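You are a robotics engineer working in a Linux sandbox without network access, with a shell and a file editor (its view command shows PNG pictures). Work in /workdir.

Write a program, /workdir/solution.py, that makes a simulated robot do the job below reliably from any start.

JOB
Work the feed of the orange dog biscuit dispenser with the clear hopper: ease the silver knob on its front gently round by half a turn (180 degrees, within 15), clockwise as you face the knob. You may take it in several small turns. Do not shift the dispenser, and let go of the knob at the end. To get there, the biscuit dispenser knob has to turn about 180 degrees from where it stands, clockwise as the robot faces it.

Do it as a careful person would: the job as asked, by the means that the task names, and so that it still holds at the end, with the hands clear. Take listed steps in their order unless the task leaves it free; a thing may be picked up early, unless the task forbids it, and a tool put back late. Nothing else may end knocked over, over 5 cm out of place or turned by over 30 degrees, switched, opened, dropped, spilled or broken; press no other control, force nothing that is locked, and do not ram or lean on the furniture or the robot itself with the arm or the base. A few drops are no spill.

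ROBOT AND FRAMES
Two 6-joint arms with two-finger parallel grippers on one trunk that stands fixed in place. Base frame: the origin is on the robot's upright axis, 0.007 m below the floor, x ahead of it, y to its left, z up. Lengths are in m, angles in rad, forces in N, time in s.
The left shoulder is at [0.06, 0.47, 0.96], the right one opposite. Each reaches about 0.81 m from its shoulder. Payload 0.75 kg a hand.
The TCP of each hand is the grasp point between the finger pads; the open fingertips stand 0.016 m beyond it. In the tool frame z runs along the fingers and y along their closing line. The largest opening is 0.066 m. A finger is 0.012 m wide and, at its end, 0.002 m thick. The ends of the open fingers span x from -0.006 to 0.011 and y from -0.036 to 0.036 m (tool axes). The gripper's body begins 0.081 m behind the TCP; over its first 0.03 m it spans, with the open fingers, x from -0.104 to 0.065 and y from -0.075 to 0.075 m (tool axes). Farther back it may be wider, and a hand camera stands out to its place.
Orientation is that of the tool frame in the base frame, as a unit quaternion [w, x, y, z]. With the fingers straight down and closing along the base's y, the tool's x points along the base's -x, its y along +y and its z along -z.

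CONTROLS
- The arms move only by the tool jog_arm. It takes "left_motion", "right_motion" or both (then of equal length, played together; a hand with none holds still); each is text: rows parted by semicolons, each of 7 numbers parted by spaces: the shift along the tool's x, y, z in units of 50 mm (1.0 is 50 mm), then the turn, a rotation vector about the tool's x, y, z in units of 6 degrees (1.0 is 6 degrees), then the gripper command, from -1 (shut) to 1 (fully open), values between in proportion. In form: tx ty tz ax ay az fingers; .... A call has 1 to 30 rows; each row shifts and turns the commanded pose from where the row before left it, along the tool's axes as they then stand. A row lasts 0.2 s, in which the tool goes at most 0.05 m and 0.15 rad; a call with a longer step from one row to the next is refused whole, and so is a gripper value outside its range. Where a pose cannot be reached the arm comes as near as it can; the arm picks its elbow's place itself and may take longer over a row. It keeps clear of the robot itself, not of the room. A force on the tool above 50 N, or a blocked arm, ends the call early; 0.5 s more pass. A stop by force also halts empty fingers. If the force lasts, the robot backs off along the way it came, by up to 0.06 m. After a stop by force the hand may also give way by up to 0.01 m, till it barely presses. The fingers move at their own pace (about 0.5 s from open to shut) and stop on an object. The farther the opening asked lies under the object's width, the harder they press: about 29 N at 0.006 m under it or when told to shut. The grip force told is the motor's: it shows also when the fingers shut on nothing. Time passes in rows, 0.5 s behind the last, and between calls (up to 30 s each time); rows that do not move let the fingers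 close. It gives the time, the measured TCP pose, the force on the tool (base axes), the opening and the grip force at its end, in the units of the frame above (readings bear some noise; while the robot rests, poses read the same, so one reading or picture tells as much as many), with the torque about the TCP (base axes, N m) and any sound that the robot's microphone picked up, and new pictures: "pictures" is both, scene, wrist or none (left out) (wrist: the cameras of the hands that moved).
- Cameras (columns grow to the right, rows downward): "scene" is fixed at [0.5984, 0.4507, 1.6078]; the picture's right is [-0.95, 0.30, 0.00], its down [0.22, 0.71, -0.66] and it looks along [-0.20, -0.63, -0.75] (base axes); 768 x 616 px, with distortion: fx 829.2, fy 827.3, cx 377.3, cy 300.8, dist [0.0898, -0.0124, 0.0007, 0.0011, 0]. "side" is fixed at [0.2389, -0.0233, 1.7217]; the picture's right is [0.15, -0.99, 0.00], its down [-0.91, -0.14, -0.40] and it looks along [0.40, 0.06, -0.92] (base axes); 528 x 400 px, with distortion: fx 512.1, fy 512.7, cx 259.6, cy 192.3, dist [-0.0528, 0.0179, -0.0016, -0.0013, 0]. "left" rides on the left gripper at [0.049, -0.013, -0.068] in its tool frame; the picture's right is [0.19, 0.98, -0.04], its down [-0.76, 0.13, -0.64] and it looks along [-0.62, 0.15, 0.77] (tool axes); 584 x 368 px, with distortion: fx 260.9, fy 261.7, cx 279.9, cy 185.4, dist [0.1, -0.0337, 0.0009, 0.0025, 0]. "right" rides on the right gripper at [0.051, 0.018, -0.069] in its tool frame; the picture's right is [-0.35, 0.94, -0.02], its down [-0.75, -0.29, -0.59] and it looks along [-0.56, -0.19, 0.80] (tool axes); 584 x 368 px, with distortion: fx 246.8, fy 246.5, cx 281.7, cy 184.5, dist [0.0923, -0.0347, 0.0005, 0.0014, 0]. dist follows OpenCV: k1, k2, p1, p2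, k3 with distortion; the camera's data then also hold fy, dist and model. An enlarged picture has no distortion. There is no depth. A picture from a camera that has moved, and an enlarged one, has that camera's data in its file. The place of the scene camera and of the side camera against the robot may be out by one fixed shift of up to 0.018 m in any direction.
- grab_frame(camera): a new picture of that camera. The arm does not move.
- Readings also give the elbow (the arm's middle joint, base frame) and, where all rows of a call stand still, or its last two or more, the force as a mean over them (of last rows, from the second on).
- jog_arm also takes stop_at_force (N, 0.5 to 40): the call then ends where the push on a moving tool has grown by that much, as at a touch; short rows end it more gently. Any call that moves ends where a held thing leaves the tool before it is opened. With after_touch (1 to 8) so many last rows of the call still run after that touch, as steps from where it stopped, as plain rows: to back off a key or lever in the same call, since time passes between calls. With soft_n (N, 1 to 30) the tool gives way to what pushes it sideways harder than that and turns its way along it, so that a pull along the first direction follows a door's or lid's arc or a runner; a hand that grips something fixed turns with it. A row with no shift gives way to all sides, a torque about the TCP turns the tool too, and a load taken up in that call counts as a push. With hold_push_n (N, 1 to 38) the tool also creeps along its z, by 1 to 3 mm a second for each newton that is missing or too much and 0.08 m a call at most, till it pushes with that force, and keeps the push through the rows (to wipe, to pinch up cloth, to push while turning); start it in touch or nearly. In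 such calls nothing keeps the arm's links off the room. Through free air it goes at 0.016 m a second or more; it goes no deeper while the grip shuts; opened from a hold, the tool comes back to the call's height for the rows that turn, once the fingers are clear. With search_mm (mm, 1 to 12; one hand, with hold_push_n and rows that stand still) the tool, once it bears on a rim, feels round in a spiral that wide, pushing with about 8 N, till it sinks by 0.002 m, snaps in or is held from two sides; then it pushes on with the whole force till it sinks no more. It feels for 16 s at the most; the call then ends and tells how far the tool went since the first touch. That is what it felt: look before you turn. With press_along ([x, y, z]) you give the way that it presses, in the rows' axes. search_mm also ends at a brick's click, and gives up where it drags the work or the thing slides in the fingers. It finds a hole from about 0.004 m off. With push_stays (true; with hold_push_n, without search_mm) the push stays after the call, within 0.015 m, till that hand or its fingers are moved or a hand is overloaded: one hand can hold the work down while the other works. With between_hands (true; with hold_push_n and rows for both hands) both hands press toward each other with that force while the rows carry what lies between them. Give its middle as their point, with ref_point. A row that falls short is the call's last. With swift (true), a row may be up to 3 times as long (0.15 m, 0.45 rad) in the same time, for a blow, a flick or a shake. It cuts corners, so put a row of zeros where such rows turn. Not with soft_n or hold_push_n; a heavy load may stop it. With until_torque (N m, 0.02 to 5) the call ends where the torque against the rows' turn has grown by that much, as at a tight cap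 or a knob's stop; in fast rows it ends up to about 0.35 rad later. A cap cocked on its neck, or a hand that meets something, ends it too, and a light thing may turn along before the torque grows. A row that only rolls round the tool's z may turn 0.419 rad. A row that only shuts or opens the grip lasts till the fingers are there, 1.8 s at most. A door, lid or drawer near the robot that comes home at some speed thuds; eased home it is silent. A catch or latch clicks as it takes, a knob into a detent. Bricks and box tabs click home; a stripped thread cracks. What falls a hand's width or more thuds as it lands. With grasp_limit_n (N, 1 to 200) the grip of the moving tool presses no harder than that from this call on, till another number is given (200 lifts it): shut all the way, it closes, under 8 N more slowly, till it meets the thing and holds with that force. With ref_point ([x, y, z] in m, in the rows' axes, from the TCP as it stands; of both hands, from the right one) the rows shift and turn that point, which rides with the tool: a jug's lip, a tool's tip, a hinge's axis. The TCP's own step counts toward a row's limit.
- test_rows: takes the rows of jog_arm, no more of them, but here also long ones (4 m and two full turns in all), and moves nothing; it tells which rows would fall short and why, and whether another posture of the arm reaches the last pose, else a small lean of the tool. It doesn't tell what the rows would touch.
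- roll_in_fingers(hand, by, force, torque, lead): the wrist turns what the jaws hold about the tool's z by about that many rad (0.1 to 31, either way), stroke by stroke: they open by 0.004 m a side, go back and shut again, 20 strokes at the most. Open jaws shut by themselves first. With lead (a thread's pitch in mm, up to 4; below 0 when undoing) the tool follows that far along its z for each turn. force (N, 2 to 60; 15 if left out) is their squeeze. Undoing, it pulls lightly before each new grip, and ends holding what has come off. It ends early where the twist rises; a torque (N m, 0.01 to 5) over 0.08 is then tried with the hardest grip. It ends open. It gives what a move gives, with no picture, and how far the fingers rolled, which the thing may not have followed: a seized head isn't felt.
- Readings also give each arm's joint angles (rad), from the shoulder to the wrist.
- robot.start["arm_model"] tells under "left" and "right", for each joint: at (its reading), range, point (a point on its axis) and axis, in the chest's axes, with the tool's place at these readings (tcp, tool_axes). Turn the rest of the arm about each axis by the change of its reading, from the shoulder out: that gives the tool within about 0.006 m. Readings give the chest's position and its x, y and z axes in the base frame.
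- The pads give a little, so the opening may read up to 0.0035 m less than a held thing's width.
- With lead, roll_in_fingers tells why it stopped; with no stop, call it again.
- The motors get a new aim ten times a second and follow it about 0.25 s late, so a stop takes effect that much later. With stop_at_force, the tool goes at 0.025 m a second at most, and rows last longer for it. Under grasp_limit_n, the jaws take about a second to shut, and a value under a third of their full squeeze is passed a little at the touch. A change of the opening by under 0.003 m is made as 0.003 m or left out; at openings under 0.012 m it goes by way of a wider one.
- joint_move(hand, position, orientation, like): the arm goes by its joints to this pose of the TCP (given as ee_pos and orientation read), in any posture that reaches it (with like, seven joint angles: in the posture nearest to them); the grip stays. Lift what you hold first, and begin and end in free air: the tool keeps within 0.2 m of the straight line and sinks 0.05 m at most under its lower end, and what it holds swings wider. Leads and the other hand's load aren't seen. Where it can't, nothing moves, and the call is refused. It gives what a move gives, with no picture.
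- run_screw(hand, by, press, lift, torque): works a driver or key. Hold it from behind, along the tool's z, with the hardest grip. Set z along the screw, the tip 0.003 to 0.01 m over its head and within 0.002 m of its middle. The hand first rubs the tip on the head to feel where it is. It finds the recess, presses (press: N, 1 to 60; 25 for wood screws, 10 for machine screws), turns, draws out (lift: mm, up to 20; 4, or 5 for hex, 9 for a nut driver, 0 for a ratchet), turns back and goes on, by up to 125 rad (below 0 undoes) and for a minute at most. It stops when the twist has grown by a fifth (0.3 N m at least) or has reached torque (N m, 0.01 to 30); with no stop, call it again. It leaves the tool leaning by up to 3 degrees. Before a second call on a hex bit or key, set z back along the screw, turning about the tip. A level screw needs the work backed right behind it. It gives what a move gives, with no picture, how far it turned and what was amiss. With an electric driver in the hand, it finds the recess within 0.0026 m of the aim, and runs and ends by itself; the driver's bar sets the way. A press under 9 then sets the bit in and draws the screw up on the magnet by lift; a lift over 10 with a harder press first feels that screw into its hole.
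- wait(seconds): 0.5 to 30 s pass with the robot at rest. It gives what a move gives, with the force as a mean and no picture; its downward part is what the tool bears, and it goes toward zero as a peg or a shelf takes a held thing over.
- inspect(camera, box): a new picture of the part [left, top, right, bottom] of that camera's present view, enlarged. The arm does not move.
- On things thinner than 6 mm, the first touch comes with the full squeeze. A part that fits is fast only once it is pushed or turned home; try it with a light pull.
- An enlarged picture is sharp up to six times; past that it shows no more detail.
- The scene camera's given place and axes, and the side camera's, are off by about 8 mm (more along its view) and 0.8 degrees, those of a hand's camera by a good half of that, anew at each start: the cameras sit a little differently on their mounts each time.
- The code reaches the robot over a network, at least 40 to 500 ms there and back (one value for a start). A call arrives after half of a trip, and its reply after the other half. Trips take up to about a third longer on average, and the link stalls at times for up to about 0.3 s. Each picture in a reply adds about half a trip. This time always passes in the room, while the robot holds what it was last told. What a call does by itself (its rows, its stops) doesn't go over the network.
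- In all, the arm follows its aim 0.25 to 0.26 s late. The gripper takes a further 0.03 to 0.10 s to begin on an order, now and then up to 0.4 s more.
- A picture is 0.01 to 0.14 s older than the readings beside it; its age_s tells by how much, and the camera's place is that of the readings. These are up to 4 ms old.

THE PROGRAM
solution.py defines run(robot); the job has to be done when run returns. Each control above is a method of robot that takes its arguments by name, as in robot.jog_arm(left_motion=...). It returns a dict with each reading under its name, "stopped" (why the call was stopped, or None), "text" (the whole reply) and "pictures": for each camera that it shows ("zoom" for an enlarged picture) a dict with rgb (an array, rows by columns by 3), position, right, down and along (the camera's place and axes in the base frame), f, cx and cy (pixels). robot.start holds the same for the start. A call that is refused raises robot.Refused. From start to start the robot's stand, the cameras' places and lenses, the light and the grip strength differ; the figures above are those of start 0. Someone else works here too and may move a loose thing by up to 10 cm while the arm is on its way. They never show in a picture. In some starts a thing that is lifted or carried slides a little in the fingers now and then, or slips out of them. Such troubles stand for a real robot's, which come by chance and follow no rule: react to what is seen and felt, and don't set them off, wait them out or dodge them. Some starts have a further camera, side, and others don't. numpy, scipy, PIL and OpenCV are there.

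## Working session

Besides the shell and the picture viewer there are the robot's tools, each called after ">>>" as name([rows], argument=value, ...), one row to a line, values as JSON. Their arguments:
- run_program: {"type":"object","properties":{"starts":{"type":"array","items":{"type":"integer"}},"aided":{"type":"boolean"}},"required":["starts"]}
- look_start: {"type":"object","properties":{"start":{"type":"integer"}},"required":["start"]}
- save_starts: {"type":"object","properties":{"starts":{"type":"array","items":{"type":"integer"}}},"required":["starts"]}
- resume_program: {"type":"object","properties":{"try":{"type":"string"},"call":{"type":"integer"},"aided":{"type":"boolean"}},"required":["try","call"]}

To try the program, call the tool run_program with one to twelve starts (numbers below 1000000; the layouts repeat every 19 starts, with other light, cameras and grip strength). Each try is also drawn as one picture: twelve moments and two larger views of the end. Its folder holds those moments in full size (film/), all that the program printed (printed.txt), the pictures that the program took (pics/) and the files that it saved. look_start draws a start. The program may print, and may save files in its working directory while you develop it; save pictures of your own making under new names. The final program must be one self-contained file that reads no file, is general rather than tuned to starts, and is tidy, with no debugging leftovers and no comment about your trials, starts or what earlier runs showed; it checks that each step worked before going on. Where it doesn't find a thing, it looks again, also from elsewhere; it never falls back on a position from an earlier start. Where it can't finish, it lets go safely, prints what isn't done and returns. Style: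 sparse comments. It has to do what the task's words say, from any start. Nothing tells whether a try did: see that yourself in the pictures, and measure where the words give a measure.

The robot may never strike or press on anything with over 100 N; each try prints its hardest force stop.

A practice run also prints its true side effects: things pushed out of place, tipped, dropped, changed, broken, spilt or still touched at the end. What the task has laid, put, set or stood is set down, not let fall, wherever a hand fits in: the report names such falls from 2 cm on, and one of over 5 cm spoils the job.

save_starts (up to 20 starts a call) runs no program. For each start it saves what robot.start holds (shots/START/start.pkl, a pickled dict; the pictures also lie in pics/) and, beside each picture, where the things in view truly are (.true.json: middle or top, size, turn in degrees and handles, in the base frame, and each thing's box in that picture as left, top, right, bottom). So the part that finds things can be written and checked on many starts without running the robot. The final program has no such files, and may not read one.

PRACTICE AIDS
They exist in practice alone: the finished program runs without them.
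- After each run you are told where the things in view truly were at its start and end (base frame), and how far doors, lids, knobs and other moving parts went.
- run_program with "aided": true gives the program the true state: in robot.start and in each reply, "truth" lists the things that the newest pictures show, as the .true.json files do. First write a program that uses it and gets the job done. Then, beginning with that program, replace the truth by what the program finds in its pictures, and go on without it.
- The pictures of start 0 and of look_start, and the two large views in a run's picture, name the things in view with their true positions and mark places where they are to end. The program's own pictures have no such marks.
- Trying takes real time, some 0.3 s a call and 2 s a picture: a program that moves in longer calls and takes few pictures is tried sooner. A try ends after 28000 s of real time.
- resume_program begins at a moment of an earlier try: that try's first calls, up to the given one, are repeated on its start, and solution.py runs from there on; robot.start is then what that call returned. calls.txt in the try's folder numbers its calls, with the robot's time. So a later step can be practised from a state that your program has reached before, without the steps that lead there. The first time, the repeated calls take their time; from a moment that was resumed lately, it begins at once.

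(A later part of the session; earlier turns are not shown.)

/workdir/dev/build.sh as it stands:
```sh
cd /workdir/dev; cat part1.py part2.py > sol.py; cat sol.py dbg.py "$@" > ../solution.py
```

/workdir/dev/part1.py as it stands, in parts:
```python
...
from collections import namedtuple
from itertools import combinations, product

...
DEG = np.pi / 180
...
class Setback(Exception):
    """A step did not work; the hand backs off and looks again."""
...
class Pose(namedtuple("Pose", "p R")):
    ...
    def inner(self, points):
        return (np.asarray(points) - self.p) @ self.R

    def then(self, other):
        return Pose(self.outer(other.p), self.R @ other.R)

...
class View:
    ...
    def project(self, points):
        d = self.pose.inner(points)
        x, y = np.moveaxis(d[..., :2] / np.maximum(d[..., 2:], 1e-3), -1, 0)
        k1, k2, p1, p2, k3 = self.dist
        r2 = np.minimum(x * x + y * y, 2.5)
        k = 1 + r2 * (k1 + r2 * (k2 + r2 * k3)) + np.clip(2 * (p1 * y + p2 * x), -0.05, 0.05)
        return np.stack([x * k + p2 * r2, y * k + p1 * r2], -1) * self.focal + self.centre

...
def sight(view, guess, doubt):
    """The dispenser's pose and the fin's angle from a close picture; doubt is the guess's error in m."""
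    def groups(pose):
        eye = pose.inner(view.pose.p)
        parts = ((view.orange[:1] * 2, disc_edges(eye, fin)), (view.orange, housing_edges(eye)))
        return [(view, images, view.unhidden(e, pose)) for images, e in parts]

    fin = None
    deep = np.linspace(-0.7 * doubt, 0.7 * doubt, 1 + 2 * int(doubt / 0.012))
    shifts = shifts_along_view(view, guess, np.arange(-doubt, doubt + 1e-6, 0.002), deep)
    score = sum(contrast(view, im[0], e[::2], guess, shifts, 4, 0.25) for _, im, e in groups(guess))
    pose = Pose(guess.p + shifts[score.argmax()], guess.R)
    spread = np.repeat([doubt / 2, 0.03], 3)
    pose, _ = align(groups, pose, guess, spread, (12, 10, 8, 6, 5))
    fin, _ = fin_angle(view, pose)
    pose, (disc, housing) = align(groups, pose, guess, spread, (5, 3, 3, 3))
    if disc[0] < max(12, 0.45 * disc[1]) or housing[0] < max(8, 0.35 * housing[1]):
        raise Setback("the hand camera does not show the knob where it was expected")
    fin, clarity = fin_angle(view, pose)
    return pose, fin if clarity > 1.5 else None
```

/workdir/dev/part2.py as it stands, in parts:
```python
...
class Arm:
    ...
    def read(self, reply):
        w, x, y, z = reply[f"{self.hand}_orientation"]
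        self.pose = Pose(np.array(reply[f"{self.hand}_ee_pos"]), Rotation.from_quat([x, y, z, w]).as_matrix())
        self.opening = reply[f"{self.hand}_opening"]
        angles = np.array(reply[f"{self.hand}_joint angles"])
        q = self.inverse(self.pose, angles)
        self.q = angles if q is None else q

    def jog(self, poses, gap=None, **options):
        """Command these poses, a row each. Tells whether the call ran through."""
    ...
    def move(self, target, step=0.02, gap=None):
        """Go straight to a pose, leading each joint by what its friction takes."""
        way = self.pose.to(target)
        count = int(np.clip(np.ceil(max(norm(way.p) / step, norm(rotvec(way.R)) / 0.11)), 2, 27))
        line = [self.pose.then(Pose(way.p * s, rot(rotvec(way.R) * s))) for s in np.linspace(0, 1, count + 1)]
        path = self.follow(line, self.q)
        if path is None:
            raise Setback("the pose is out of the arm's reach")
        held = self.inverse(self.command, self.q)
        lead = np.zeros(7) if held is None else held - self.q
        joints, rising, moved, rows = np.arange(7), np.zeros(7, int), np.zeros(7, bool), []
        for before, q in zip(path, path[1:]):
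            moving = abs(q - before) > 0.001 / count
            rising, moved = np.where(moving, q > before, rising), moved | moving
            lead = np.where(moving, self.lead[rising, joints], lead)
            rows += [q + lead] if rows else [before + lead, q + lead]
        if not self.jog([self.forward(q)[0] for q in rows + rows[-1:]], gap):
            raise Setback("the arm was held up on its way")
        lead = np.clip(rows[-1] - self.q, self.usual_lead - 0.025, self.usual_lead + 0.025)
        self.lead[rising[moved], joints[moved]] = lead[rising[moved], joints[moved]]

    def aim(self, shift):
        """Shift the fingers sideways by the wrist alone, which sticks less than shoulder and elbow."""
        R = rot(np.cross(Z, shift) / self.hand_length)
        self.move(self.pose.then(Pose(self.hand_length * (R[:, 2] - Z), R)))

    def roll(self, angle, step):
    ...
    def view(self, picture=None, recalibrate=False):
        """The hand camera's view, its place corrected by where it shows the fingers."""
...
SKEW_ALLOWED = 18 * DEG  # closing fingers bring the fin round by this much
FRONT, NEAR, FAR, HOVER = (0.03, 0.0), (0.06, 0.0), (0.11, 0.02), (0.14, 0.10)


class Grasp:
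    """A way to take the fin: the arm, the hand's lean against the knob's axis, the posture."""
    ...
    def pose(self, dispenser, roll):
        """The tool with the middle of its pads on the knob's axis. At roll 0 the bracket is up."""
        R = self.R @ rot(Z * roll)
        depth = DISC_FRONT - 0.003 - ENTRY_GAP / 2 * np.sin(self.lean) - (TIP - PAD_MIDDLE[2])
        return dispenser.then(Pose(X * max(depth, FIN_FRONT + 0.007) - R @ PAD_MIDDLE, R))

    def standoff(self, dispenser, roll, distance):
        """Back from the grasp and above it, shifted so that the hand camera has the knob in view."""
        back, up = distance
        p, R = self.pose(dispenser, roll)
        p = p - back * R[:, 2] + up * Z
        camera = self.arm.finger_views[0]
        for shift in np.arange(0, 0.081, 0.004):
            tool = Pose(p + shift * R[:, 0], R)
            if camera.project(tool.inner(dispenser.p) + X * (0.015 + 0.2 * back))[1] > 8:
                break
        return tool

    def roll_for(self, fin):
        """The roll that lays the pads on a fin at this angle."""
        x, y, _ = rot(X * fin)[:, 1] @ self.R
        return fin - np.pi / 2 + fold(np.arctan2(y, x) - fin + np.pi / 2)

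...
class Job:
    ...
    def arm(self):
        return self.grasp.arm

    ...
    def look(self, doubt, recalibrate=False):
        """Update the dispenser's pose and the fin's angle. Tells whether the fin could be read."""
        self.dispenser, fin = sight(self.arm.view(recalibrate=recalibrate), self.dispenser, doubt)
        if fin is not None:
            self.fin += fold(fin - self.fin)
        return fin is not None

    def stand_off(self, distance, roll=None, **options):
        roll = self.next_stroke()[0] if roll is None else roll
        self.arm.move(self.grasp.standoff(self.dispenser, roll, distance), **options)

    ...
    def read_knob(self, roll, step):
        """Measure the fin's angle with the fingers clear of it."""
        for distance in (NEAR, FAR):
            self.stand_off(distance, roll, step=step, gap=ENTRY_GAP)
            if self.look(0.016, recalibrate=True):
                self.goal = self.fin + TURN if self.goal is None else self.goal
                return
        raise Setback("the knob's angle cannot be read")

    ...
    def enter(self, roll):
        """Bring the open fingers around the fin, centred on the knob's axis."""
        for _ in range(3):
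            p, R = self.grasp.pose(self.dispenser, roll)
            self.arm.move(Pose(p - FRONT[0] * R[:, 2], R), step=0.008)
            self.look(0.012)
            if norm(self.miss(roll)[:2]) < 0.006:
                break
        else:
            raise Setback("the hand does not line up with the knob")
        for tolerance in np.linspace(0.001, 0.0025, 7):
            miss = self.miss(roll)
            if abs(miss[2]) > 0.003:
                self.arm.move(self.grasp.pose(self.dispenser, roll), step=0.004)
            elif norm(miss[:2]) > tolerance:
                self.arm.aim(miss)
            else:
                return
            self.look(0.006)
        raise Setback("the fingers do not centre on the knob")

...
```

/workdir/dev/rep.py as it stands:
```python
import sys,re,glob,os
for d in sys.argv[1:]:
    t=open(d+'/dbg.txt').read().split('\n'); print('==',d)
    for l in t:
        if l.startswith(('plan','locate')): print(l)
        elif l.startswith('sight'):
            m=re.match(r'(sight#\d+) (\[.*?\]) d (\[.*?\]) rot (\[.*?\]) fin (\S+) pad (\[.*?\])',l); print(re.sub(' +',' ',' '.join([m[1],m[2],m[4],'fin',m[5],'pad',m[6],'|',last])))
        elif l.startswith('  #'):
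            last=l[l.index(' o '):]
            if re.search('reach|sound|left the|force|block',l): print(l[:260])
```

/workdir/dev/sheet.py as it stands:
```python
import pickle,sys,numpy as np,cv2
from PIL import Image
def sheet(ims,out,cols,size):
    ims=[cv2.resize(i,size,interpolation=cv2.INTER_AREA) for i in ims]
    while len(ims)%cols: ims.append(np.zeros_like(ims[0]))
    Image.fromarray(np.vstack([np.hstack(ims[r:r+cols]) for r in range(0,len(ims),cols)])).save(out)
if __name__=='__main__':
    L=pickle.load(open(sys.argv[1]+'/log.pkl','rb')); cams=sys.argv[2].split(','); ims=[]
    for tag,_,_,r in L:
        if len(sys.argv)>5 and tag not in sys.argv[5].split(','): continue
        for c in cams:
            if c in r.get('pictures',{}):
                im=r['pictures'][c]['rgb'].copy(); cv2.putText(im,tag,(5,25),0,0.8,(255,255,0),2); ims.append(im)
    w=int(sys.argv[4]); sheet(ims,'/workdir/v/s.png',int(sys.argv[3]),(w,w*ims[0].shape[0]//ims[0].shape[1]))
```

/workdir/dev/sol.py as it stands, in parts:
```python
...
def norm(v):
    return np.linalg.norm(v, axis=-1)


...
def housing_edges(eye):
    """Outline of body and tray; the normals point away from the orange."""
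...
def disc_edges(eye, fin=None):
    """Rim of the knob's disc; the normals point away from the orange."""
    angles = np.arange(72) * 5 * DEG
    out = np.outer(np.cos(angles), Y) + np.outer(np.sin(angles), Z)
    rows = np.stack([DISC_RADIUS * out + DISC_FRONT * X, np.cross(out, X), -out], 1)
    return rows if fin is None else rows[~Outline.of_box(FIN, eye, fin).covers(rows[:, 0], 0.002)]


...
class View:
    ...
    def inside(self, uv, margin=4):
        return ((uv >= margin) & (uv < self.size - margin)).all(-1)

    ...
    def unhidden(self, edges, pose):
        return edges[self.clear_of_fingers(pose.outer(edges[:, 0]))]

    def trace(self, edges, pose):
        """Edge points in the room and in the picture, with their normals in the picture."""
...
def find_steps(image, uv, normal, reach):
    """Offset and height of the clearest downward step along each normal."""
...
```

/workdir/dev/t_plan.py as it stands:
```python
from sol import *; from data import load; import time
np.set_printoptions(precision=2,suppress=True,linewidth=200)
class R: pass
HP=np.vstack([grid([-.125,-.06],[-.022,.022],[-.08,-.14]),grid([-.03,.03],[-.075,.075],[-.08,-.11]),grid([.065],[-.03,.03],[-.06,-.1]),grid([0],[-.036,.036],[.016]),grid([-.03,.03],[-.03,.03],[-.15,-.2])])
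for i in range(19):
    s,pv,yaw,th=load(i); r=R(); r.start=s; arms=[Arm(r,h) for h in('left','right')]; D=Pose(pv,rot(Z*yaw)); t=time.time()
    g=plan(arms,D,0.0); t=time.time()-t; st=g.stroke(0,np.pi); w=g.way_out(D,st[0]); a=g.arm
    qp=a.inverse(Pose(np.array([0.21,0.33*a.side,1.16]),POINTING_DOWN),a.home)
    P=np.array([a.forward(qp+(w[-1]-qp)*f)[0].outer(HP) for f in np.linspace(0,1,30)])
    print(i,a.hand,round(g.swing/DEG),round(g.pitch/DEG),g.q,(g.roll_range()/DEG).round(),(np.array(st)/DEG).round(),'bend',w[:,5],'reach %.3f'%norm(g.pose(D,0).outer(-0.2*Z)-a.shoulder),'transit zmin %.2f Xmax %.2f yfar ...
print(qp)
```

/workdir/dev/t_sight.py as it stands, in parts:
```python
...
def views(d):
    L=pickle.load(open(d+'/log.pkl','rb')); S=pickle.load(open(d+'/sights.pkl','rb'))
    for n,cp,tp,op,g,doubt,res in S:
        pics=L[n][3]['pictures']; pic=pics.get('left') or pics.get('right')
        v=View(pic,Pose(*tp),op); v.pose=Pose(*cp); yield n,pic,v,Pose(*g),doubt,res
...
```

```bash
cd /workdir/dev && export OMP_NUM_THREADS=1 && python3 - <<'E'
s=open('part2.py').read()
s=s.replace('''        self.move(self.pose.then(Pose(self.hand_length * (R[:, 2] - Z), R)))
''','''        if not self.jog([self.command.then(Pose(self.hand_length * (R[:, 2] - Z), R))] * 2):
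            raise Setback("the arm was held up on its way")
''')
s=s.replace('''        self.lead[rising[moved], joints[moved]] = lead[rising[moved], joints[moved]]
''','''        self.lead[rising, joints] += 0.5 * moved * (lead - self.lead)[rising, joints]
''')
s=s.replace('''FRONT, NEAR, FAR, HOVER = (0.03, 0.0), (0.06, 0.0), (0.11, 0.02), (0.14, 0.10)
''','''CLEARANCE = 0.03

# A place to look from: back from the grasp, steeper, with this much of the housing beside the knob in view.
Station = namedtuple("Station", "back rise span")
NEAR, FAR, HOVER = Station(0.06, 2 * DEG, 0.03), Station(0.11, 10 * DEG, 0.05), Station(0.17, 25 * DEG, 0.11)
''')
a=s.index("    def standoff(self"); b=s.index("    def roll_for")
s=s[:a]+'''    def standoff(self, dispenser, roll, station):
        p, R = Grasp(self.arm, self.swing, self.pitch + station.rise).pose(dispenser, roll)
        camera = self.arm.finger_views[0]
        for shift in np.arange(0, 0.7 * station.back, 0.004):
            tool = Pose(p + R @ [shift, 0, -station.back], R)
            if camera.project(tool.inner(dispenser.p) + X * station.span)[1] > 8:
                break
        return tool

'''+s[b:]
s=s.replace("FRONT[0]","CLEARANCE")
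s=s.replace("def stand_off(self, distance,","def stand_off(self, station,").replace("self.dispenser, roll, distance)","self.dispenser, roll, station)")
s=s.replace("for distance in (NEAR, FAR):\n            self.stand_off(distance,","for station in (NEAR, FAR):\n            self.stand_off(station,")
s=s.replace("np.linspace(0.001, 0.0025, 7)","np.linspace(0.001, 0.003, 7)")
s=s.replace('''            self.look(0.006)
            lag =''','''            self.watch()
            lag =''')
s=s.replace('''    def stand_off(self''','''    def watch(self):
        """Follow the held fin's angle as far as the fingers leave it in view."""
        dispenser = self.dispenser
        with suppress(Setback):
            self.look(0.006)
        self.dispenser = Pose(self.dispenser.p, dispenser.R)

    def stand_off(self''')
open('part2.py','w').write(s)
s=open('part1.py').read()
s=s.replace("from itertools","from contextlib import suppress\nfrom itertools")
s=s.replace("spread = np.repeat([doubt / 2, 0.03], 3)","spread = np.repeat([doubt / 3, 0.005 + doubt / 2], 3)")
s=s.replace("""    if disc[0] < max(12, 0.45 * disc[1]) or housing[0] < max(8, 0.35 * housing[1]):
""","""    matched, seen = disc + housing
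    if disc[0] < max(8, 0.3 * disc[1]) or matched < max(12 + 600 * doubt, 0.5 * seen):
""")
open('part1.py','w').write(s)
E
sh build.sh; python3 t_plan.py
```

```text
0 left -6 12 [ 0.74  1.03  0.    0.66 -1.27  0.32  1.33] [-94. 112.] [-91.  89. 180.] bend [0.32 0.33 0.41 0.97] reach 0.589 transit zmin 0.07 Xmax -0.14 yfar 0.08 0.1s
1 right 6 12 [ 0.67  1.09  0.    0.56 -1.13  0.3   1.18] [-112.  103.] [-89.  91. 180.] bend [0.31 0.31 0.33 0.65] reach 0.595 transit zmin 0.07 Xmax -0.12 yfar -0.04 0.1s
2 right 0 14 [ 0.8   0.75  0.    1.22  1.49 -0.73 -1.25] [-99. 112.] [-90.  90. 180.] bend [-0.73 -0.79 -0.81 -0.9 ] reach 0.529 transit zmin 0.08 Xmax -0.11 yfar -0.02 0.0s
3 right 0 14 [ 0.8   0.8   0.    1.11  1.54 -0.65 -1.34] [-94. 112.] [-90.  90. 180.] bend [-0.65 -0.71 -0.75 -0.93] reach 0.544 transit zmin 0.08 Xmax -0.11 yfar -0.01 0.0s
4 left 0 14 [ 0.76  0.72  0.    1.29  1.26 -0.51 -1.09] [-112.  108.] [-90.  90. 180.] bend [-0.51 -0.56 -0.54 -0.9 ] reach 0.517 transit zmin 0.07 Xmax -0.11 yfar 0.01 0.0s
5 right 0 14 [ 1.07  0.63  0.    1.47  1.38 -0.77 -1.07] [-109.  112.] [-90.  90. 180.] bend [-0.77 -0.83 -0.82 -0.89] reach 0.488 transit zmin 0.08 Xmax -0.10 yfar 0.01 0.0s
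6 right -12 10 [ 0.8   0.97  0.    0.86  1.32 -0.31 -1.27] [-98. 112.] [-91.  89. 180.] bend [-0.31 -0.39 -0.35 -0.55] reach 0.573 transit zmin 0.08 Xmax -0.15 yfar -0.01 0.4s
7 left 0 14 [ 1.05  0.69  0.    1.35  1.51 -0.89 -1.16] [-112.  104.] [-90.  90. 180.] bend [-0.89 -0.97 -1.01 -1.33] reach 0.508 transit zmin 0.07 Xmax -0.08 yfar 0.11 0.0s
8 left 0 14 [ 0.73  0.69  0.    1.33  1.33 -0.58 -1.12] [-112.  106.] [-90.  90. 180.] bend [-0.58 -0.64 -0.65 -1.02] reach 0.510 transit zmin 0.07 Xmax -0.11 yfar 0.01 0.0s
9 right 20 10 [ 0.71  1.    0.    0.78  1.53 -0.45 -1.41] [-89. 112.] [-88.  92. 180.] bend [-0.45 -0.51 -0.46 -0.5 ] reach 0.580 transit zmin 0.06 Xmax -0.09 yfar -0.04 0.1s
10 left -8 16 [ 0.85  0.94  0.    0.8  -1.33  0.66  1.51] [-84. 112.] [-84.  89. 180.] bend [0.66 0.7  0.76 1.27] reach 0.578 transit zmin 0.08 Xmax -0.13 yfar 0.08 0.2s
11 right 4 12 [ 0.76  0.95  0.    0.87  1.58 -0.63 -1.42] [-89. 112.] [-89.  90. 180.] bend [-0.63 -0.69 -0.7  -0.79] reach 0.571 transit zmin 0.07 Xmax -0.12 yfar -0.02 0.1s
12 right 0 14 [ 0.82  0.86  0.    0.99  1.59 -0.58 -1.43] [-89. 112.] [-89.  90. 180.] bend [-0.58 -0.63 -0.66 -0.82] reach 0.558 transit zmin 0.08 Xmax -0.12 yfar -0.01 0.0s
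13 right 2 10 [ 0.89  0.94  0.    0.86  1.55 -0.61 -1.42] [-89. 112.] [-89.  90. 180.] bend [-0.61 -0.68 -0.69 -0.78] reach 0.573 transit zmin 0.07 Xmax -0.13 yfar 0.02 0.1s
14 left -10 16 [ 0.66  0.99  0.    0.74 -1.26  0.45  1.38] [-91. 112.] [-91.  89. 180.] bend [0.45 0.46 0.52 1.08] reach 0.583 transit zmin 0.08 Xmax -0.12 yfar 0.00 0.1s
15 right 4 12 [ 0.88  0.93  0.    0.86  1.7  -1.11 -1.42] [-89. 112.] [-89.  90. 180.] bend [-1.11 -1.19 -1.23 -1.28] reach 0.573 transit zmin 0.07 Xmax -0.11 yfar 0.02 0.1s
16 left -14 12 [ 0.67  1.07  0.    0.61 -1.25  0.34  1.33] [-94. 112.] [-91.  89. 180.] bend [0.34 0.35 0.41 0.96] reach 0.592 transit zmin 0.08 Xmax -0.14 yfar 0.04 0.1s
17 right 4 12 [ 0.8   0.96  0.    0.86  1.66 -0.96 -1.41] [-89. 112.] [-89.  90. 180.] bend [-0.96 -1.03 -1.04 -1.08] reach 0.573 transit zmin 0.07 Xmax -0.11 yfar -0.01 0.1s
18 left -10 14 [ 0.67  1.01  0.    0.72 -1.29  0.35  1.38] [-91. 112.] [-91.  89. 180.] bend [0.35 0.37 0.43 1.  ] reach 0.585 transit zmin 0.08 Xmax -0.13 yfar 0.03 0.1s
[ 0.75 -0.45  0.    1.67  0.    1.92  0.75]
```

```bash
cd /workdir/dev && sed -i 's/Station(0.17, 25 \* DEG, 0.11)/Station(0.18, 25 * DEG, 0.11)/' part2.py && sh build.sh
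```

```text
(no output)
```

>>> run_program(starts=[110,96,111,102,105,112])

```text
start 110: the program ran to its end; ended at 52 s after 32 calls; force stops 0; side effects: none; picture: runs/012_start110/film.png
truly, at the start (base frame, m): biscuit dispenser knob middle [0.628, -0.084, 0.981], turned to -0.0 degrees (shut 0.0, open 360.0); sown seed pot middle [0.448, -0.349, 0.916], turned 115.0 degrees; sown seed pot middle [0.549, -0.259, 0.916], turned 94.0 degrees; sown seed pot middle [0.498, -0.472, 0.916], turned 127.0 degrees; heated propagator switch middle [0.62, -0.391, 0.915], turned to -12.0 degrees (shut -12.0, open 12.0); biscuit dispenser middle [0.648, -0.091, 1.044], turned -108.0 degrees; heated propagator lid middle [0.753, -0.406, 1.003], turned to -0.0 degrees (shut 0.0, open 62.0)
truly, at the end (base frame, m): biscuit dispenser knob middle [0.628, -0.084, 0.981], turned to 183.0 degrees (shut 0.0, open 360.0); biscuit dispenser middle [0.648, -0.09, 1.044], turned -109.0 degrees; bottle capper bell middle [0.729, 0.13, 1.144], slid to 0.0 (shut 0.0, open 0.02); sown seed pot middle [0.549, -0.259, 0.916], turned 94.0 degrees; bottle capper lever middle [0.681, 0.135, 1.375], turned to -0.0 degrees (shut 0.0, open 50.0); sown seed pot middle [0.448, -0.349, 0.916], turned 115.0 degrees; heated propagator switch middle [0.62, -0.391, 0.915], turned to -12.0 degrees (shut -12.0, open 12.0)
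truly, parts that move: biscuit dispenser knob turns from 0 (shut) to 360 (open) degrees: -0 at the start, -0 to 183 on the way, 183 at the end; heated propagator switch turns from -12 (shut) to 12 (open) degrees: -12 at the start, -12 to -12 on the way, -12 at the end; heated propagator lid turns from 0 (shut) to 62 (open) degrees: -0 at the start, -0 to -0 on the way, -0 at the end; bottle capper bell slides from 0 (shut) to 20 (open) mm: 0 at the start, 0 to 0 on the way, 0 at the end; bottle capper lever turns from 0 (shut) to 50 (open) degrees: -0 at the start, -0 to -0 on the way, -0 at the end
Done: the knob is turned 182 degrees clockwise and released.

start 96: the program ran to its end; ended at 111 s after 68 calls; force stops 0; side effects: none; picture: runs/012_start96/film.png
truly, at the start (base frame, m): biscuit dispenser knob middle [0.722, -0.021, 0.976], turned to 0.0 degrees (shut 0.0, open 360.0); sown seed pot middle [0.546, -0.297, 0.911], turned 80.0 degrees; sown seed pot middle [0.644, -0.225, 0.911], turned 106.0 degrees
truly, at the end (base frame, m): biscuit dispenser knob middle [0.722, -0.021, 0.976], turned to 0.0 degrees (shut 0.0, open 360.0); biscuit dispenser middle [0.742, -0.015, 1.038], turned -74.0 degrees; sown seed pot middle [0.644, -0.225, 0.911], turned 106.0 degrees; sown seed pot middle [0.546, -0.297, 0.911], turned 80.0 degrees; bottle capper bell middle [0.791, 0.207, 1.138], slid to 0.0 (shut 0.0, open 0.02); heated propagator switch middle [0.742, -0.323, 0.91], turned to -12.0 degrees (shut -12.0, open 12.0); bottle capper lever middle [0.743, 0.207, 1.37], turned to -0.0 degrees (shut 0.0, open 50.0); heated propagator lid middle [0.876, -0.322, 0.998], turned to -0.0 degrees (shut 0.0, open 62.0); sown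 seed pot middle [0.644, -0.414, 0.911], turned 71.0 degrees; heated propagator middle [0.862, -0.322, 0.886], turned -90.0 degrees
truly, parts that move: biscuit dispenser knob turns from 0 (shut) to 360 (open) degrees: 0 at the start, 0 to 0 on the way, 0 at the end; heated propagator switch turns from -12 (shut) to 12 (open) degrees: -12 at the start, -12 to -12 on the way, -12 at the end; heated propagator lid turns from 0 (shut) to 62 (open) degrees: -0 at the start, -0 to -0 on the way, -0 at the end; bottle capper bell slides from 0 (shut) to 20 (open) mm: 0 at the start, 0 to 0 on the way, 0 at the end; bottle capper lever turns from 0 (shut) to 50 (open) degrees: -0 at the start, -0 to -0 on the way, -0 at the end
Starting over: the pose is out of the arm's reach.
Starting over: the pose is out of the arm's reach.
Starting over: the pose is out of the arm's reach.
Starting over: the pose is out of the arm's reach.
Starting over: the pose is out of the arm's reach.
Not done: the knob is turned about 0 of 180 degrees; the pose is out of the arm's reach.

start 111: the program ran to its end; ended at 140 s after 74 calls; force stops 0; side effects: none; picture: runs/012_start111/film.png
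truly, at the start (base frame, m): biscuit dispenser knob middle [0.727, 0.037, 0.977], turned to 0.0 degrees (shut 0.0, open 360.0); sown seed pot middle [0.563, -0.211, 0.912], turned 42.0 degrees; sown seed pot middle [0.599, -0.092, 0.912], turned 82.0 degrees
truly, at the end (base frame, m): biscuit dispenser knob middle [0.728, 0.036, 0.977], turned to 181.8 degrees (shut 0.0, open 360.0); biscuit dispenser middle [0.749, 0.034, 1.039], turned -95.0 degrees; sown seed pot middle [0.599, -0.092, 0.912], turned 82.0 degrees; sown seed pot middle [0.563, -0.211, 0.912], turned 42.0 degrees; cider bottle middle [0.79, 0.386, 0.977], turned -74.0 degrees; heated propagator switch middle [0.756, -0.265, 0.911], turned to -12.0 degrees (shut -12.0, open 12.0)
truly, parts that move: biscuit dispenser knob turns from 0 (shut) to 360 (open) degrees: 0 at the start, -1.7 to 181.8 on the way, 181.8 at the end; heated propagator switch turns from -12 (shut) to 12 (open) degrees: -12 at the start, -12 to -12 on the way, -12 at the end; heated propagator lid turns from 0 (shut) to 62 (open) degrees: -0 at the start, -0 to -0 on the way, -0 at the end; bottle capper bell slides from 0 (shut) to 20 (open) mm: 0 at the start, 0 to 0 on the way, 0 at the end; bottle capper lever turns from 0 (shut) to 50 (open) degrees: -0 at the start, -0 to -0 on the way, -0 at the end
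Starting over: a move was refused (row 3 steps farther than a row can; nothing moved).
Starting over: a move was refused (row 3 steps farther than a row can; nothing moved).
Starting over: a move was refused (row 3 steps farther than a row can; nothing moved).
Starting over: a move was refused (row 2 steps farther than a row can; nothing moved).
Done: the knob is turned 181 degrees clockwise and released.

start 102: the program ran to its end; ended at 142 s after 60 calls; force stops 0; side effects: none; picture: runs/012_start102/film.png
truly, at the start (base frame, m): biscuit dispenser knob middle [0.521, 0.006, 0.966], turned to -0.0 degrees (shut 0.0, open 360.0); sown seed pot middle [0.406, -0.124, 0.901], turned 51.0 degrees; sown seed pot middle [0.41, -0.237, 0.901], turned 48.0 degrees; bottle capper bell middle [0.597, 0.228, 1.128], slid to 0.0 (shut 0.0, open 0.02); sown seed pot middle [0.395, -0.35, 0.901], turned 123.0 degrees; biscuit dispenser middle [0.542, 0.003, 1.028], turned -97.0 degrees; heated propagator switch middle [0.538, -0.301, 0.9], turned to -12.0 degrees (shut -12.0, open 12.0); cider bottle middle [0.602, 0.366, 0.966], turned -126.0 degrees; cider bottle middle [0.573, 0.469, 0.966], turned -89.0 degrees
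truly, at the end (base frame, m): biscuit dispenser knob middle [0.523, 0.003, 0.966], turned to 180.9 degrees (shut 0.0, open 360.0); biscuit dispenser middle [0.543, 0.001, 1.028], turned -97.0 degrees; sown seed pot middle [0.406, -0.124, 0.901], turned 51.0 degrees; bottle capper bell middle [0.597, 0.228, 1.128], slid to 0.0 (shut 0.0, open 0.02); sown seed pot middle [0.395, -0.35, 0.901], turned 123.0 degrees; sown seed pot middle [0.41, -0.237, 0.901], turned 48.0 degrees; heated propagator switch middle [0.538, -0.301, 0.9], turned to -12.0 degrees (shut -12.0, open 12.0); cider bottle middle [0.602, 0.366, 0.966], turned -126.0 degrees
truly, parts that move: biscuit dispenser knob turns from 0 (shut) to 360 (open) degrees: -0 at the start, -0 to 180.9 on the way, 180.9 at the end; bottle capper bell slides from 0 (shut) to 20 (open) mm: 0 at the start, 0 to 0 on the way, 0 at the end; heated propagator switch turns from -12 (shut) to 12 (open) degrees: -12 at the start, -12 to -12 on the way, -12 at the end; heated propagator lid turns from 0 (shut) to 62 (open) degrees: -0 at the start, -0 to -0 on the way, -0 at the end; bottle capper lever turns from 0 (shut) to 50 (open) degrees: -0 at the start, -0 to -0 on the way, -0 at the end
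Starting over: the hand camera does not show the knob where it was expected.
Starting over: the hand camera does not show the knob where it was expected.
Done: the knob is turned 180 degrees clockwise and released.

start 105: the program ran to its end; ended at 63 s after 39 calls; force stops 0; side effects: none; picture: runs/012_start105/film.png
truly, at the start (base frame, m): biscuit dispenser knob middle [0.645, 0.001, 0.982], turned to 0.0 degrees (shut 0.0, open 360.0); sown seed pot middle [0.479, -0.293, 0.917], turned 76.0 degrees; sown seed pot middle [0.579, -0.176, 0.917], turned 66.0 degrees
truly, at the end (base frame, m): biscuit dispenser knob middle [0.646, 0.001, 0.982], turned to 176.0 degrees (shut 0.0, open 360.0); biscuit dispenser middle [0.667, 0.0, 1.045], turned -92.0 degrees; sown seed pot middle [0.579, -0.176, 0.917], turned 66.0 degrees; sown seed pot middle [0.479, -0.293, 0.917], turned 76.0 degrees; bottle capper lever middle [0.634, 0.229, 1.376], turned to -0.0 degrees (shut 0.0, open 50.0); heated propagator switch middle [0.679, -0.299, 0.916], turned to -12.0 degrees (shut -12.0, open 12.0); heated propagator lid middle [0.813, -0.287, 1.004], turned to -0.0 degrees (shut 0.0, open 62.0)
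truly, parts that move: biscuit dispenser knob turns from 0 (shut) to 360 (open) degrees: 0 at the start, 0 to 176 on the way, 176 at the end; heated propagator switch turns from -12 (shut) to 12 (open) degrees: -12 at the start, -12 to -12 on the way, -12 at the end; heated propagator lid turns from 0 (shut) to 62 (open) degrees: -0 at the start, -0 to -0 on the way, -0 at the end; bottle capper bell slides from 0 (shut) to 20 (open) mm: 0 at the start, 0 to 0 on the way, 0 at the end; bottle capper lever turns from 0 (shut) to 50 (open) degrees: -0 at the start, -0 to -0 on the way, -0 at the end
Done: the knob is turned 176 degrees clockwise and released.

start 112: the program ran to its end; ended at 53 s after 30 calls; force stops 0; side effects: none; picture: runs/012_start112/film.png
truly, at the start (base frame, m): biscuit dispenser knob middle [0.667, -0.099, 0.968], turned to 0.0 degrees (shut 0.0, open 360.0); sown seed pot middle [0.496, -0.213, 0.903], turned 110.0 degrees; sown seed pot middle [0.53, -0.364, 0.903], turned 121.0 degrees; sown seed pot middle [0.443, -0.498, 0.903], turned 68.0 degrees; heated propagator switch middle [0.643, -0.412, 0.902], turned to -12.0 degrees (shut -12.0, open 12.0); biscuit dispenser middle [0.687, -0.104, 1.031], turned -105.0 degrees
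truly, at the end (base frame, m): biscuit dispenser knob middle [0.667, -0.099, 0.968], turned to 182.0 degrees (shut 0.0, open 360.0); biscuit dispenser middle [0.687, -0.104, 1.031], turned -105.0 degrees; sown seed pot middle [0.496, -0.213, 0.903], turned 110.0 degrees; bottle capper bell middle [0.754, 0.109, 1.131], slid to 0.0 (shut 0.0, open 0.02); bottle capper lever middle [0.706, 0.114, 1.362], turned to -0.0 degrees (shut 0.0, open 50.0); sown seed pot middle [0.53, -0.364, 0.903], turned 121.0 degrees; heated propagator switch middle [0.643, -0.412, 0.902], turned to -12.0 degrees (shut -12.0, open 12.0); cider bottle middle [0.77, 0.258, 0.968], turned -105.0 degrees
truly, parts that move: biscuit dispenser knob turns from 0 (shut) to 360 (open) degrees: 0 at the start, 0 to 182 on the way, 182 at the end; heated propagator switch turns from -12 (shut) to 12 (open) degrees: -12 at the start, -12 to -12 on the way, -12 at the end; bottle capper bell slides from 0 (shut) to 20 (open) mm: 0 at the start, 0 to 0 on the way, 0 at the end; heated propagator lid turns from 0 (shut) to 62 (open) degrees: -0 at the start, -0 to -0 on the way, -0 at the end; bottle capper lever turns from 0 (shut) to 50 (open) degrees: -0 at the start, -0 to -0 on the way, -0 at the end
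Done: the knob is turned 182 degrees clockwise and released.
```

```bash
cd /workdir/dev && export OMP_NUM_THREADS=1 && python3 rep.py ../runs/012_start96 | head -10 | cut -c1-110;  python3 rep.py ../runs/012_start102 | cut -c1-110; python3 t_sight.py 012_start102,F,6,8 012_start110,6,8 012_start96,6,8 012_start111,6 012_start112,6 012_start105,6
```

```text
== ../runs/012_start96
locate (array([729.5, -15.1, 983.1]), np.float64(16.4))
plan right 6 10 [0.68, 1.11, 0.0, 0.53, -1.2, 0.3, 1.24] [-112.    99.3]
sight#6 [729.4 -24.8 958.7] [-6.6 0.1 19. ] fin 0.5 pad [-165.3 -72.5 103.5] | o 0.0661 0.0 
sight#8 [738.2 -21.6 976.2] [-6.3 -2. 17.7] fin 0.5 pad [-129.9 -12.2 26.6] | o 0.0661 0.1 
plan right 6 10 [0.66, 1.14, 0.0, 0.5, -1.19, 0.28, 1.11] [-112.   106.6]
sight#10 [735.9 -19.4 981.2] [-6.2 -2.9 16.6] fin 0.5 pad [-74.7 -10.1 6.3] | o 0.036 0.1 
sight#12 [736. -20.2 979.8] [-6.3 -2.8 16. ] fin 0.5 pad [-45. -4.3 5.5] | o 0.036 0.0 
locate (array([729.5, -15.1, 983.3]), np.float64(16.4))
plan right 6 10 [0.68, 1.11, 0.0, 0.53, -1.2, 0.3, 1.24] [-112.    99.4]
== ../runs/012_start102
locate (array([528.5,  10.7, 971. ]), np.float64(-7.6))
plan left 0 14 [1.04, 0.66, 0.0, 1.38, 1.49, -0.88, -1.15] [-112.   104.5]
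sight#6 [540.2 -1.3 967.5] [ 2.5 1.8 -6.9] fin 2.5 pad [-175.5 -29.9 102.9] | o 0.0659 0.0 
sight#8 [530.4 -3.6 968.1] [ 2.3 -0.8 -9.2] fin 0.5 pad [-107.4 -1.5 49.4] | o 0.0659 0.0 
plan left 0 14 [1.05, 0.7, 0.0, 1.33, 1.49, -0.87, -1.2] [-112.   101.4]
sight#10 [528. -4.2 966.8] [ 3.2 -1.3 -9.3] fin 0.5 pad [-73.3 0.4 16.9] | o 0.0359 0.1 
sight#12 [527.4 -3.8 966.2] [ 3.4 -1.2 -9.3] fin 0.0 pad [-44.1 -1.2 9.2] | o 0.0359 0.0 
locate (array([528.2,  10.8, 971.4]), np.float64(-7.6))
plan left 0 14 [1.04, 0.66, 0.0, 1.39, 1.5, -0.88, -1.15] [-112.   104.4]
sight#21 [541.3 -2.4 969.7] [ 3.3 1.2 -7.7] fin 2.0 pad [-175.6 -30.2 103.7] | o 0.0659 0.1 
sight#23 [529.1 -4.1 971.1] [ 3.1 -2. -9.4] fin 1.0 pad [-105.4 0.5 50.4] | o 0.0659 0.0 
plan left 0 14 [1.05, 0.7, 0.0, 1.34, 1.46, -0.88, -1.2] [-112.   101.9]
sight#25 [527.6 -3.9 967.6] [ 4. -1.9 -9.1] fin 0.5 pad [-73.5 0.8 19.7] | o 0.0359 0.0 
sight#27 [526.4 -4. 966.8] [ 4.2 -1.9 -9.2] fin 0.0 pad [-45.3 1. 9.1] | o 0.0359 0.1 
locate (array([528.8,   2.3, 965. ]), np.float64(-10.6))
plan left 0 14 [1.04, 0.67, 0.0, 1.4, 1.45, -0.83, -1.12] [-112.   106.2]
sight#37 [535.9 -3.2 977.8] [ 2.4 -2.9 -9.7] fin 0.0 pad [-163. -39.4 101.3] | o 0.0659 0.0 
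sight#39 [528.8 -4.1 969.1] [ 2.9 -2.1 -9.4] fin 0.5 pad [-112.7 2. 55. ] | o 0.0659 0.0 
plan left 0 14 [1.05, 0.71, 0.0, 1.34, 1.46, -0.88, -1.18] [-112.   102.6]
sight#41 [527.8 -4.6 966.5] [ 3.2 -1.3 -9.2] fin 0.5 pad [-74.2 1.9 17.2] | o 0.0359 0.0 
sight#43 [526.9 -4.1 966.1] [ 3.4 -1.8 -9.4] fin -0.5 pad [-45. 0.2 5.9] | o 0.0359 0.0 
sight#45 [526.9 -3. 966.8] [ 3.3 -1.5 -9.5] fin 1.5 pad [-16.8 -0.9 -0.8] | o 0.0359 0.0 
sight#48 [527.4 -2.9 965.6] [ 3.3 -1.2 -9.5] fin 40.0 pad [-16.2 -2. -1.6] | o 0.0117 10.5 
sight#50 [527.6 -3.9 964.6] [ 3.3 -0.6 -9.7] fin 79.0 pad [-15.8 -0.1 -1.8] | o 0.0097 13.8 
sight#52 [528.1 -4.2 964.7] [ 3.2 -0.3 -9.3] fin -71.0 pad [-15.7 1.7 -0.9] | o 0.0117 11.9 
sight#55 [528.9 -4.2 965. ] [ 3. -0.4 -9.4] fin 0.5 pad [-15.7 1.6 0.6] | o 0.0125 18.9 
sight#59 [529.2 -6.1 965.1] [ 3.2 -0.2 -9.6] fin 1.0 pad [-75.8 1.4 14.7] | o 0.0363 0.0 
012_start102 6 ok [540.2  -1.3 967.5] [ 11.8 -12.   -3.4] [ 2.5  1.8 -6.9] [[30, 30], [83, 148]] 2.5 5.5 [-175.5  -29.9  102.9]
012_start102 8 ok [530.4  -3.6 968.1] [-9.8 -2.4  0.6] [ 2.3 -0.8 -9.2] [[30, 30], [81, 85]] 0.5 12.1 [-107.4   -1.5   49.4]
012_start102 14 FAIL [526.5  -2.8 968.4] [-1.   1.   2.2] [  3.2  -1.3 -10. ] [[11, 32], [26, 52]] 0.5 9.1 [-15.8  -0.2  -4.5]
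012_start102 29 FAIL [526.   -3.  966.9] [-0.5  1.1  0.1] [ 4.  -1.7 -9.5] [[11, 33], [22, 50]] 1.5 6.1 [-16.    0.   -0.6]
012_start110 6 ok [632.2 -90.8 969.3] [  4.3   0.8 -13.7] [  0.2   2.2 -18.7] [[19, 41], [98, 98]] 0.0 6.8 [-166.9  -91.5  107.2]
012_start110 8 ok [633.2 -95.9 969.7] [ 1.  -5.1  0.4] [  0.4   3.1 -19.4] [[51, 51], [29, 29]] 0.5 21.9 [-122.5  -17.4   38.4]
012_start96 6 ok [729.4 -24.8 958.7] [ -0.1  -9.7 -24.3] [-6.6  0.1 19. ] [[32, 42], [95, 107]] 0.5 6.9 [-165.3  -72.5  103.5]
012_start96 8 ok [738.2 -21.6 976.2] [ 8.8  3.2 17.5] [-6.3 -2.  17.7] [[55, 55], [38, 46]] 0.5 16.0 [-129.9  -12.2   26.6]
012_start111 6 ok [733.1  35.2 975.6] [ 1.6  4.2 -4. ] [-1.3  1.  -5.8] [[30, 30], [139, 139]] 1.0 4.4 [-168.9   10.3   98.8]
012_start112 6 ok [ 671.2 -107.2  976.6] [ 2.5 -6.2  2. ] [ -3.5  -2.2 -14.9] [[29, 44], [123, 128]] 0.5 8.5 [-156.7  -77.3  100.5]
012_start105 6 ok [660.    9.9 983.2] [ 9.6 13.3 -4.4] [ 1.9  1.1 -1.7] [[51, 51], [127, 131]] 0.0 7.2 [-163.1 -108.8   93.9]
```

View /workdir/v/s.png

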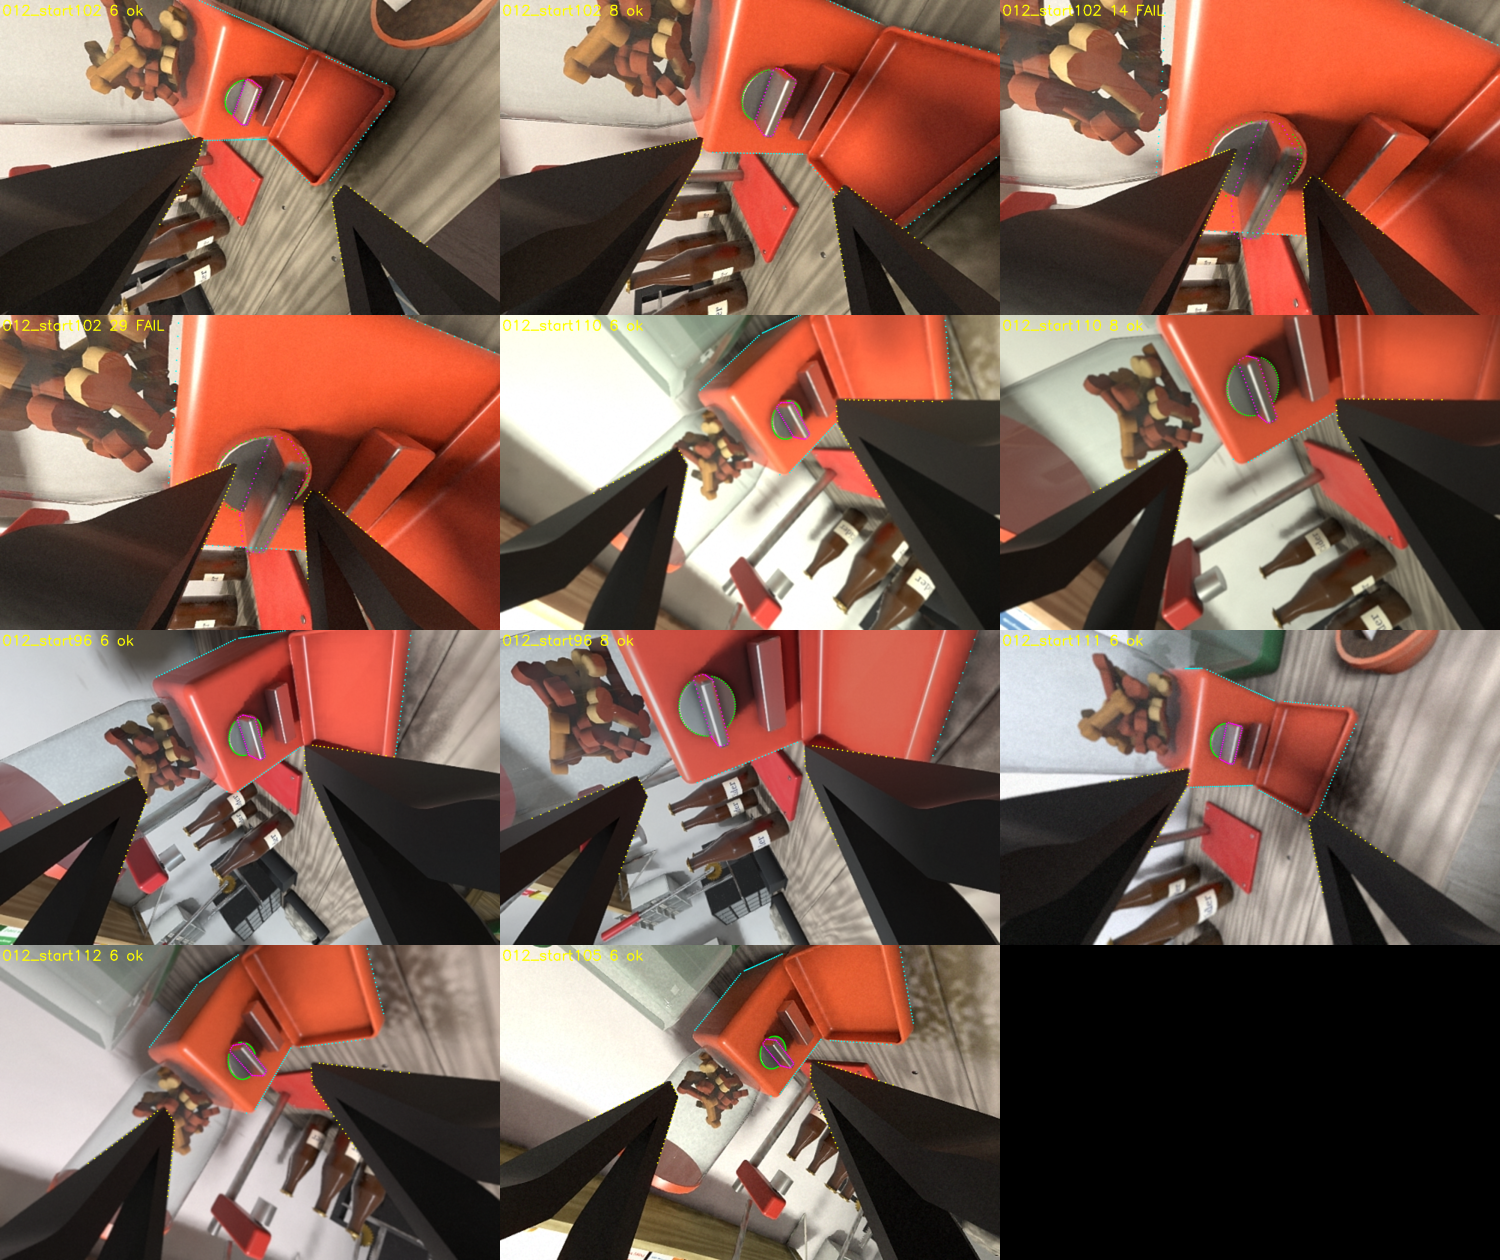

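```bash
cd /workdir/dev && export OMP_NUM_THREADS=1 && cat > fitmodel.py <<'E'
import sol,glob,pickle; from sol import *; from t_sight import views
from scipy.optimize import least_squares
from scipy.sparse import lil_matrix
np.set_printoptions(precision=2,suppress=True,linewidth=200)
V=[]
for d in sorted(glob.glob('../runs/01[012]_*')):
    vs=[(n,v,res) for n,pic,v,g,doubt,res in views(d) if res and v.opening>0.03 and res[1] is not None]
    for n,v,res in vs[:5]+vs[-1:]: V.append((d,n,v,Pose(*res[0]),res[1]))
print(len(V))
# residual statistics by edge kind, in mm
for it in range(1):
    acc={}
    for d,n,v,p,f in V:
        eye=p.inner(v.pose.p); dist=norm(eye); zone='close' if dist<0.125 else 'mid' if dist<0.19 else 'far'
        for name,e,im in (('disc',disc_edges(eye,f),v.orange[0]),('h',housing_edges(eye),v.orange[1])):
            e=v.unhidden(e,p); pts,uv,nr=v.trace(e,p); off,h=find_steps(im,uv,nr,5)
            sc=((v.project(pts+1e-4*e[:,2]@p.R.T)-uv)*nr).sum(1)/0.1
            for k in np.where(v.inside(uv)&(h>0.06))[0]:
                P,T,N=e[k]
                if name=='disc': key=('disc',int(((np.degrees(np.arctan2(P[2],P[1]))-np.degrees(np.arctan2(eye[2],eye[1]))+45)%360)//90))
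                else: key=('tray' if P[0]<0.006 else 'body',int(abs(T).argmax()),'top' if P[2]>0.035 and abs(T[2])<.5 else '')
                acc.setdefault((zone,key),[]).append(off[k]/sc[k])
    for k in sorted(acc,key=str): print(k,len(acc[k]),np.percentile(acc[k],[16,50,84]))
E
python3 fitmodel.py
```

```text
90
('close', ('body', 1, 'top')) 164 [-0.19  0.07  0.98]
('close', ('body', 2, '')) 255 [-0.16 -0.01  0.2 ]
('close', ('disc', 0)) 132 [-0.14  0.01  0.15]
('close', ('disc', 1)) 132 [-0.19 -0.01  0.21]
('close', ('disc', 2)) 102 [-0.29  0.21  0.8 ]
('close', ('disc', 3)) 70 [-0.06  0.09  0.6 ]
('close', ('tray', 0, '')) 11 [0.03 0.08 0.12]
('far', ('body', 0, '')) 161 [-0.26  0.17  0.49]
('far', ('body', 0, 'top')) 287 [-0.49 -0.17  0.3 ]
('far', ('body', 1, 'top')) 64 [-0.24  0.06  0.6 ]
('far', ('body', 2, '')) 1472 [-0.29  0.06  0.39]
('far', ('disc', 0)) 559 [-0.62 -0.1   0.45]
('far', ('disc', 1)) 264 [-0.5  -0.    0.84]
('far', ('disc', 2)) 255 [-0.73 -0.06  3.77]
('far', ('disc', 3)) 404 [-0.29  0.29  0.89]
('far', ('tray', 0, '')) 628 [-0.05  0.23  0.66]
('far', ('tray', 1, '')) 423 [-0.29 -0.08  0.06]
('mid', ('body', 0, 'top')) 69 [-1.15 -0.13  0.24]
('mid', ('body', 1, 'top')) 794 [-0.16  0.06  1.11]
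('mid', ('body', 2, '')) 990 [-0.2  -0.01  0.16]
('mid', ('disc', 0)) 513 [-0.31 -0.01  0.21]
('mid', ('disc', 1)) 647 [-0.33 -0.05  0.2 ]
('mid', ('disc', 2)) 426 [-0.45 -0.02  0.56]
('mid', ('disc', 3)) 632 [-0.36 -0.08  0.33]
('mid', ('tray', 0, '')) 199 [-0.04  0.09  0.23]
('mid', ('tray', 1, '')) 19 [-1.58 -0.24 -0.03]
```

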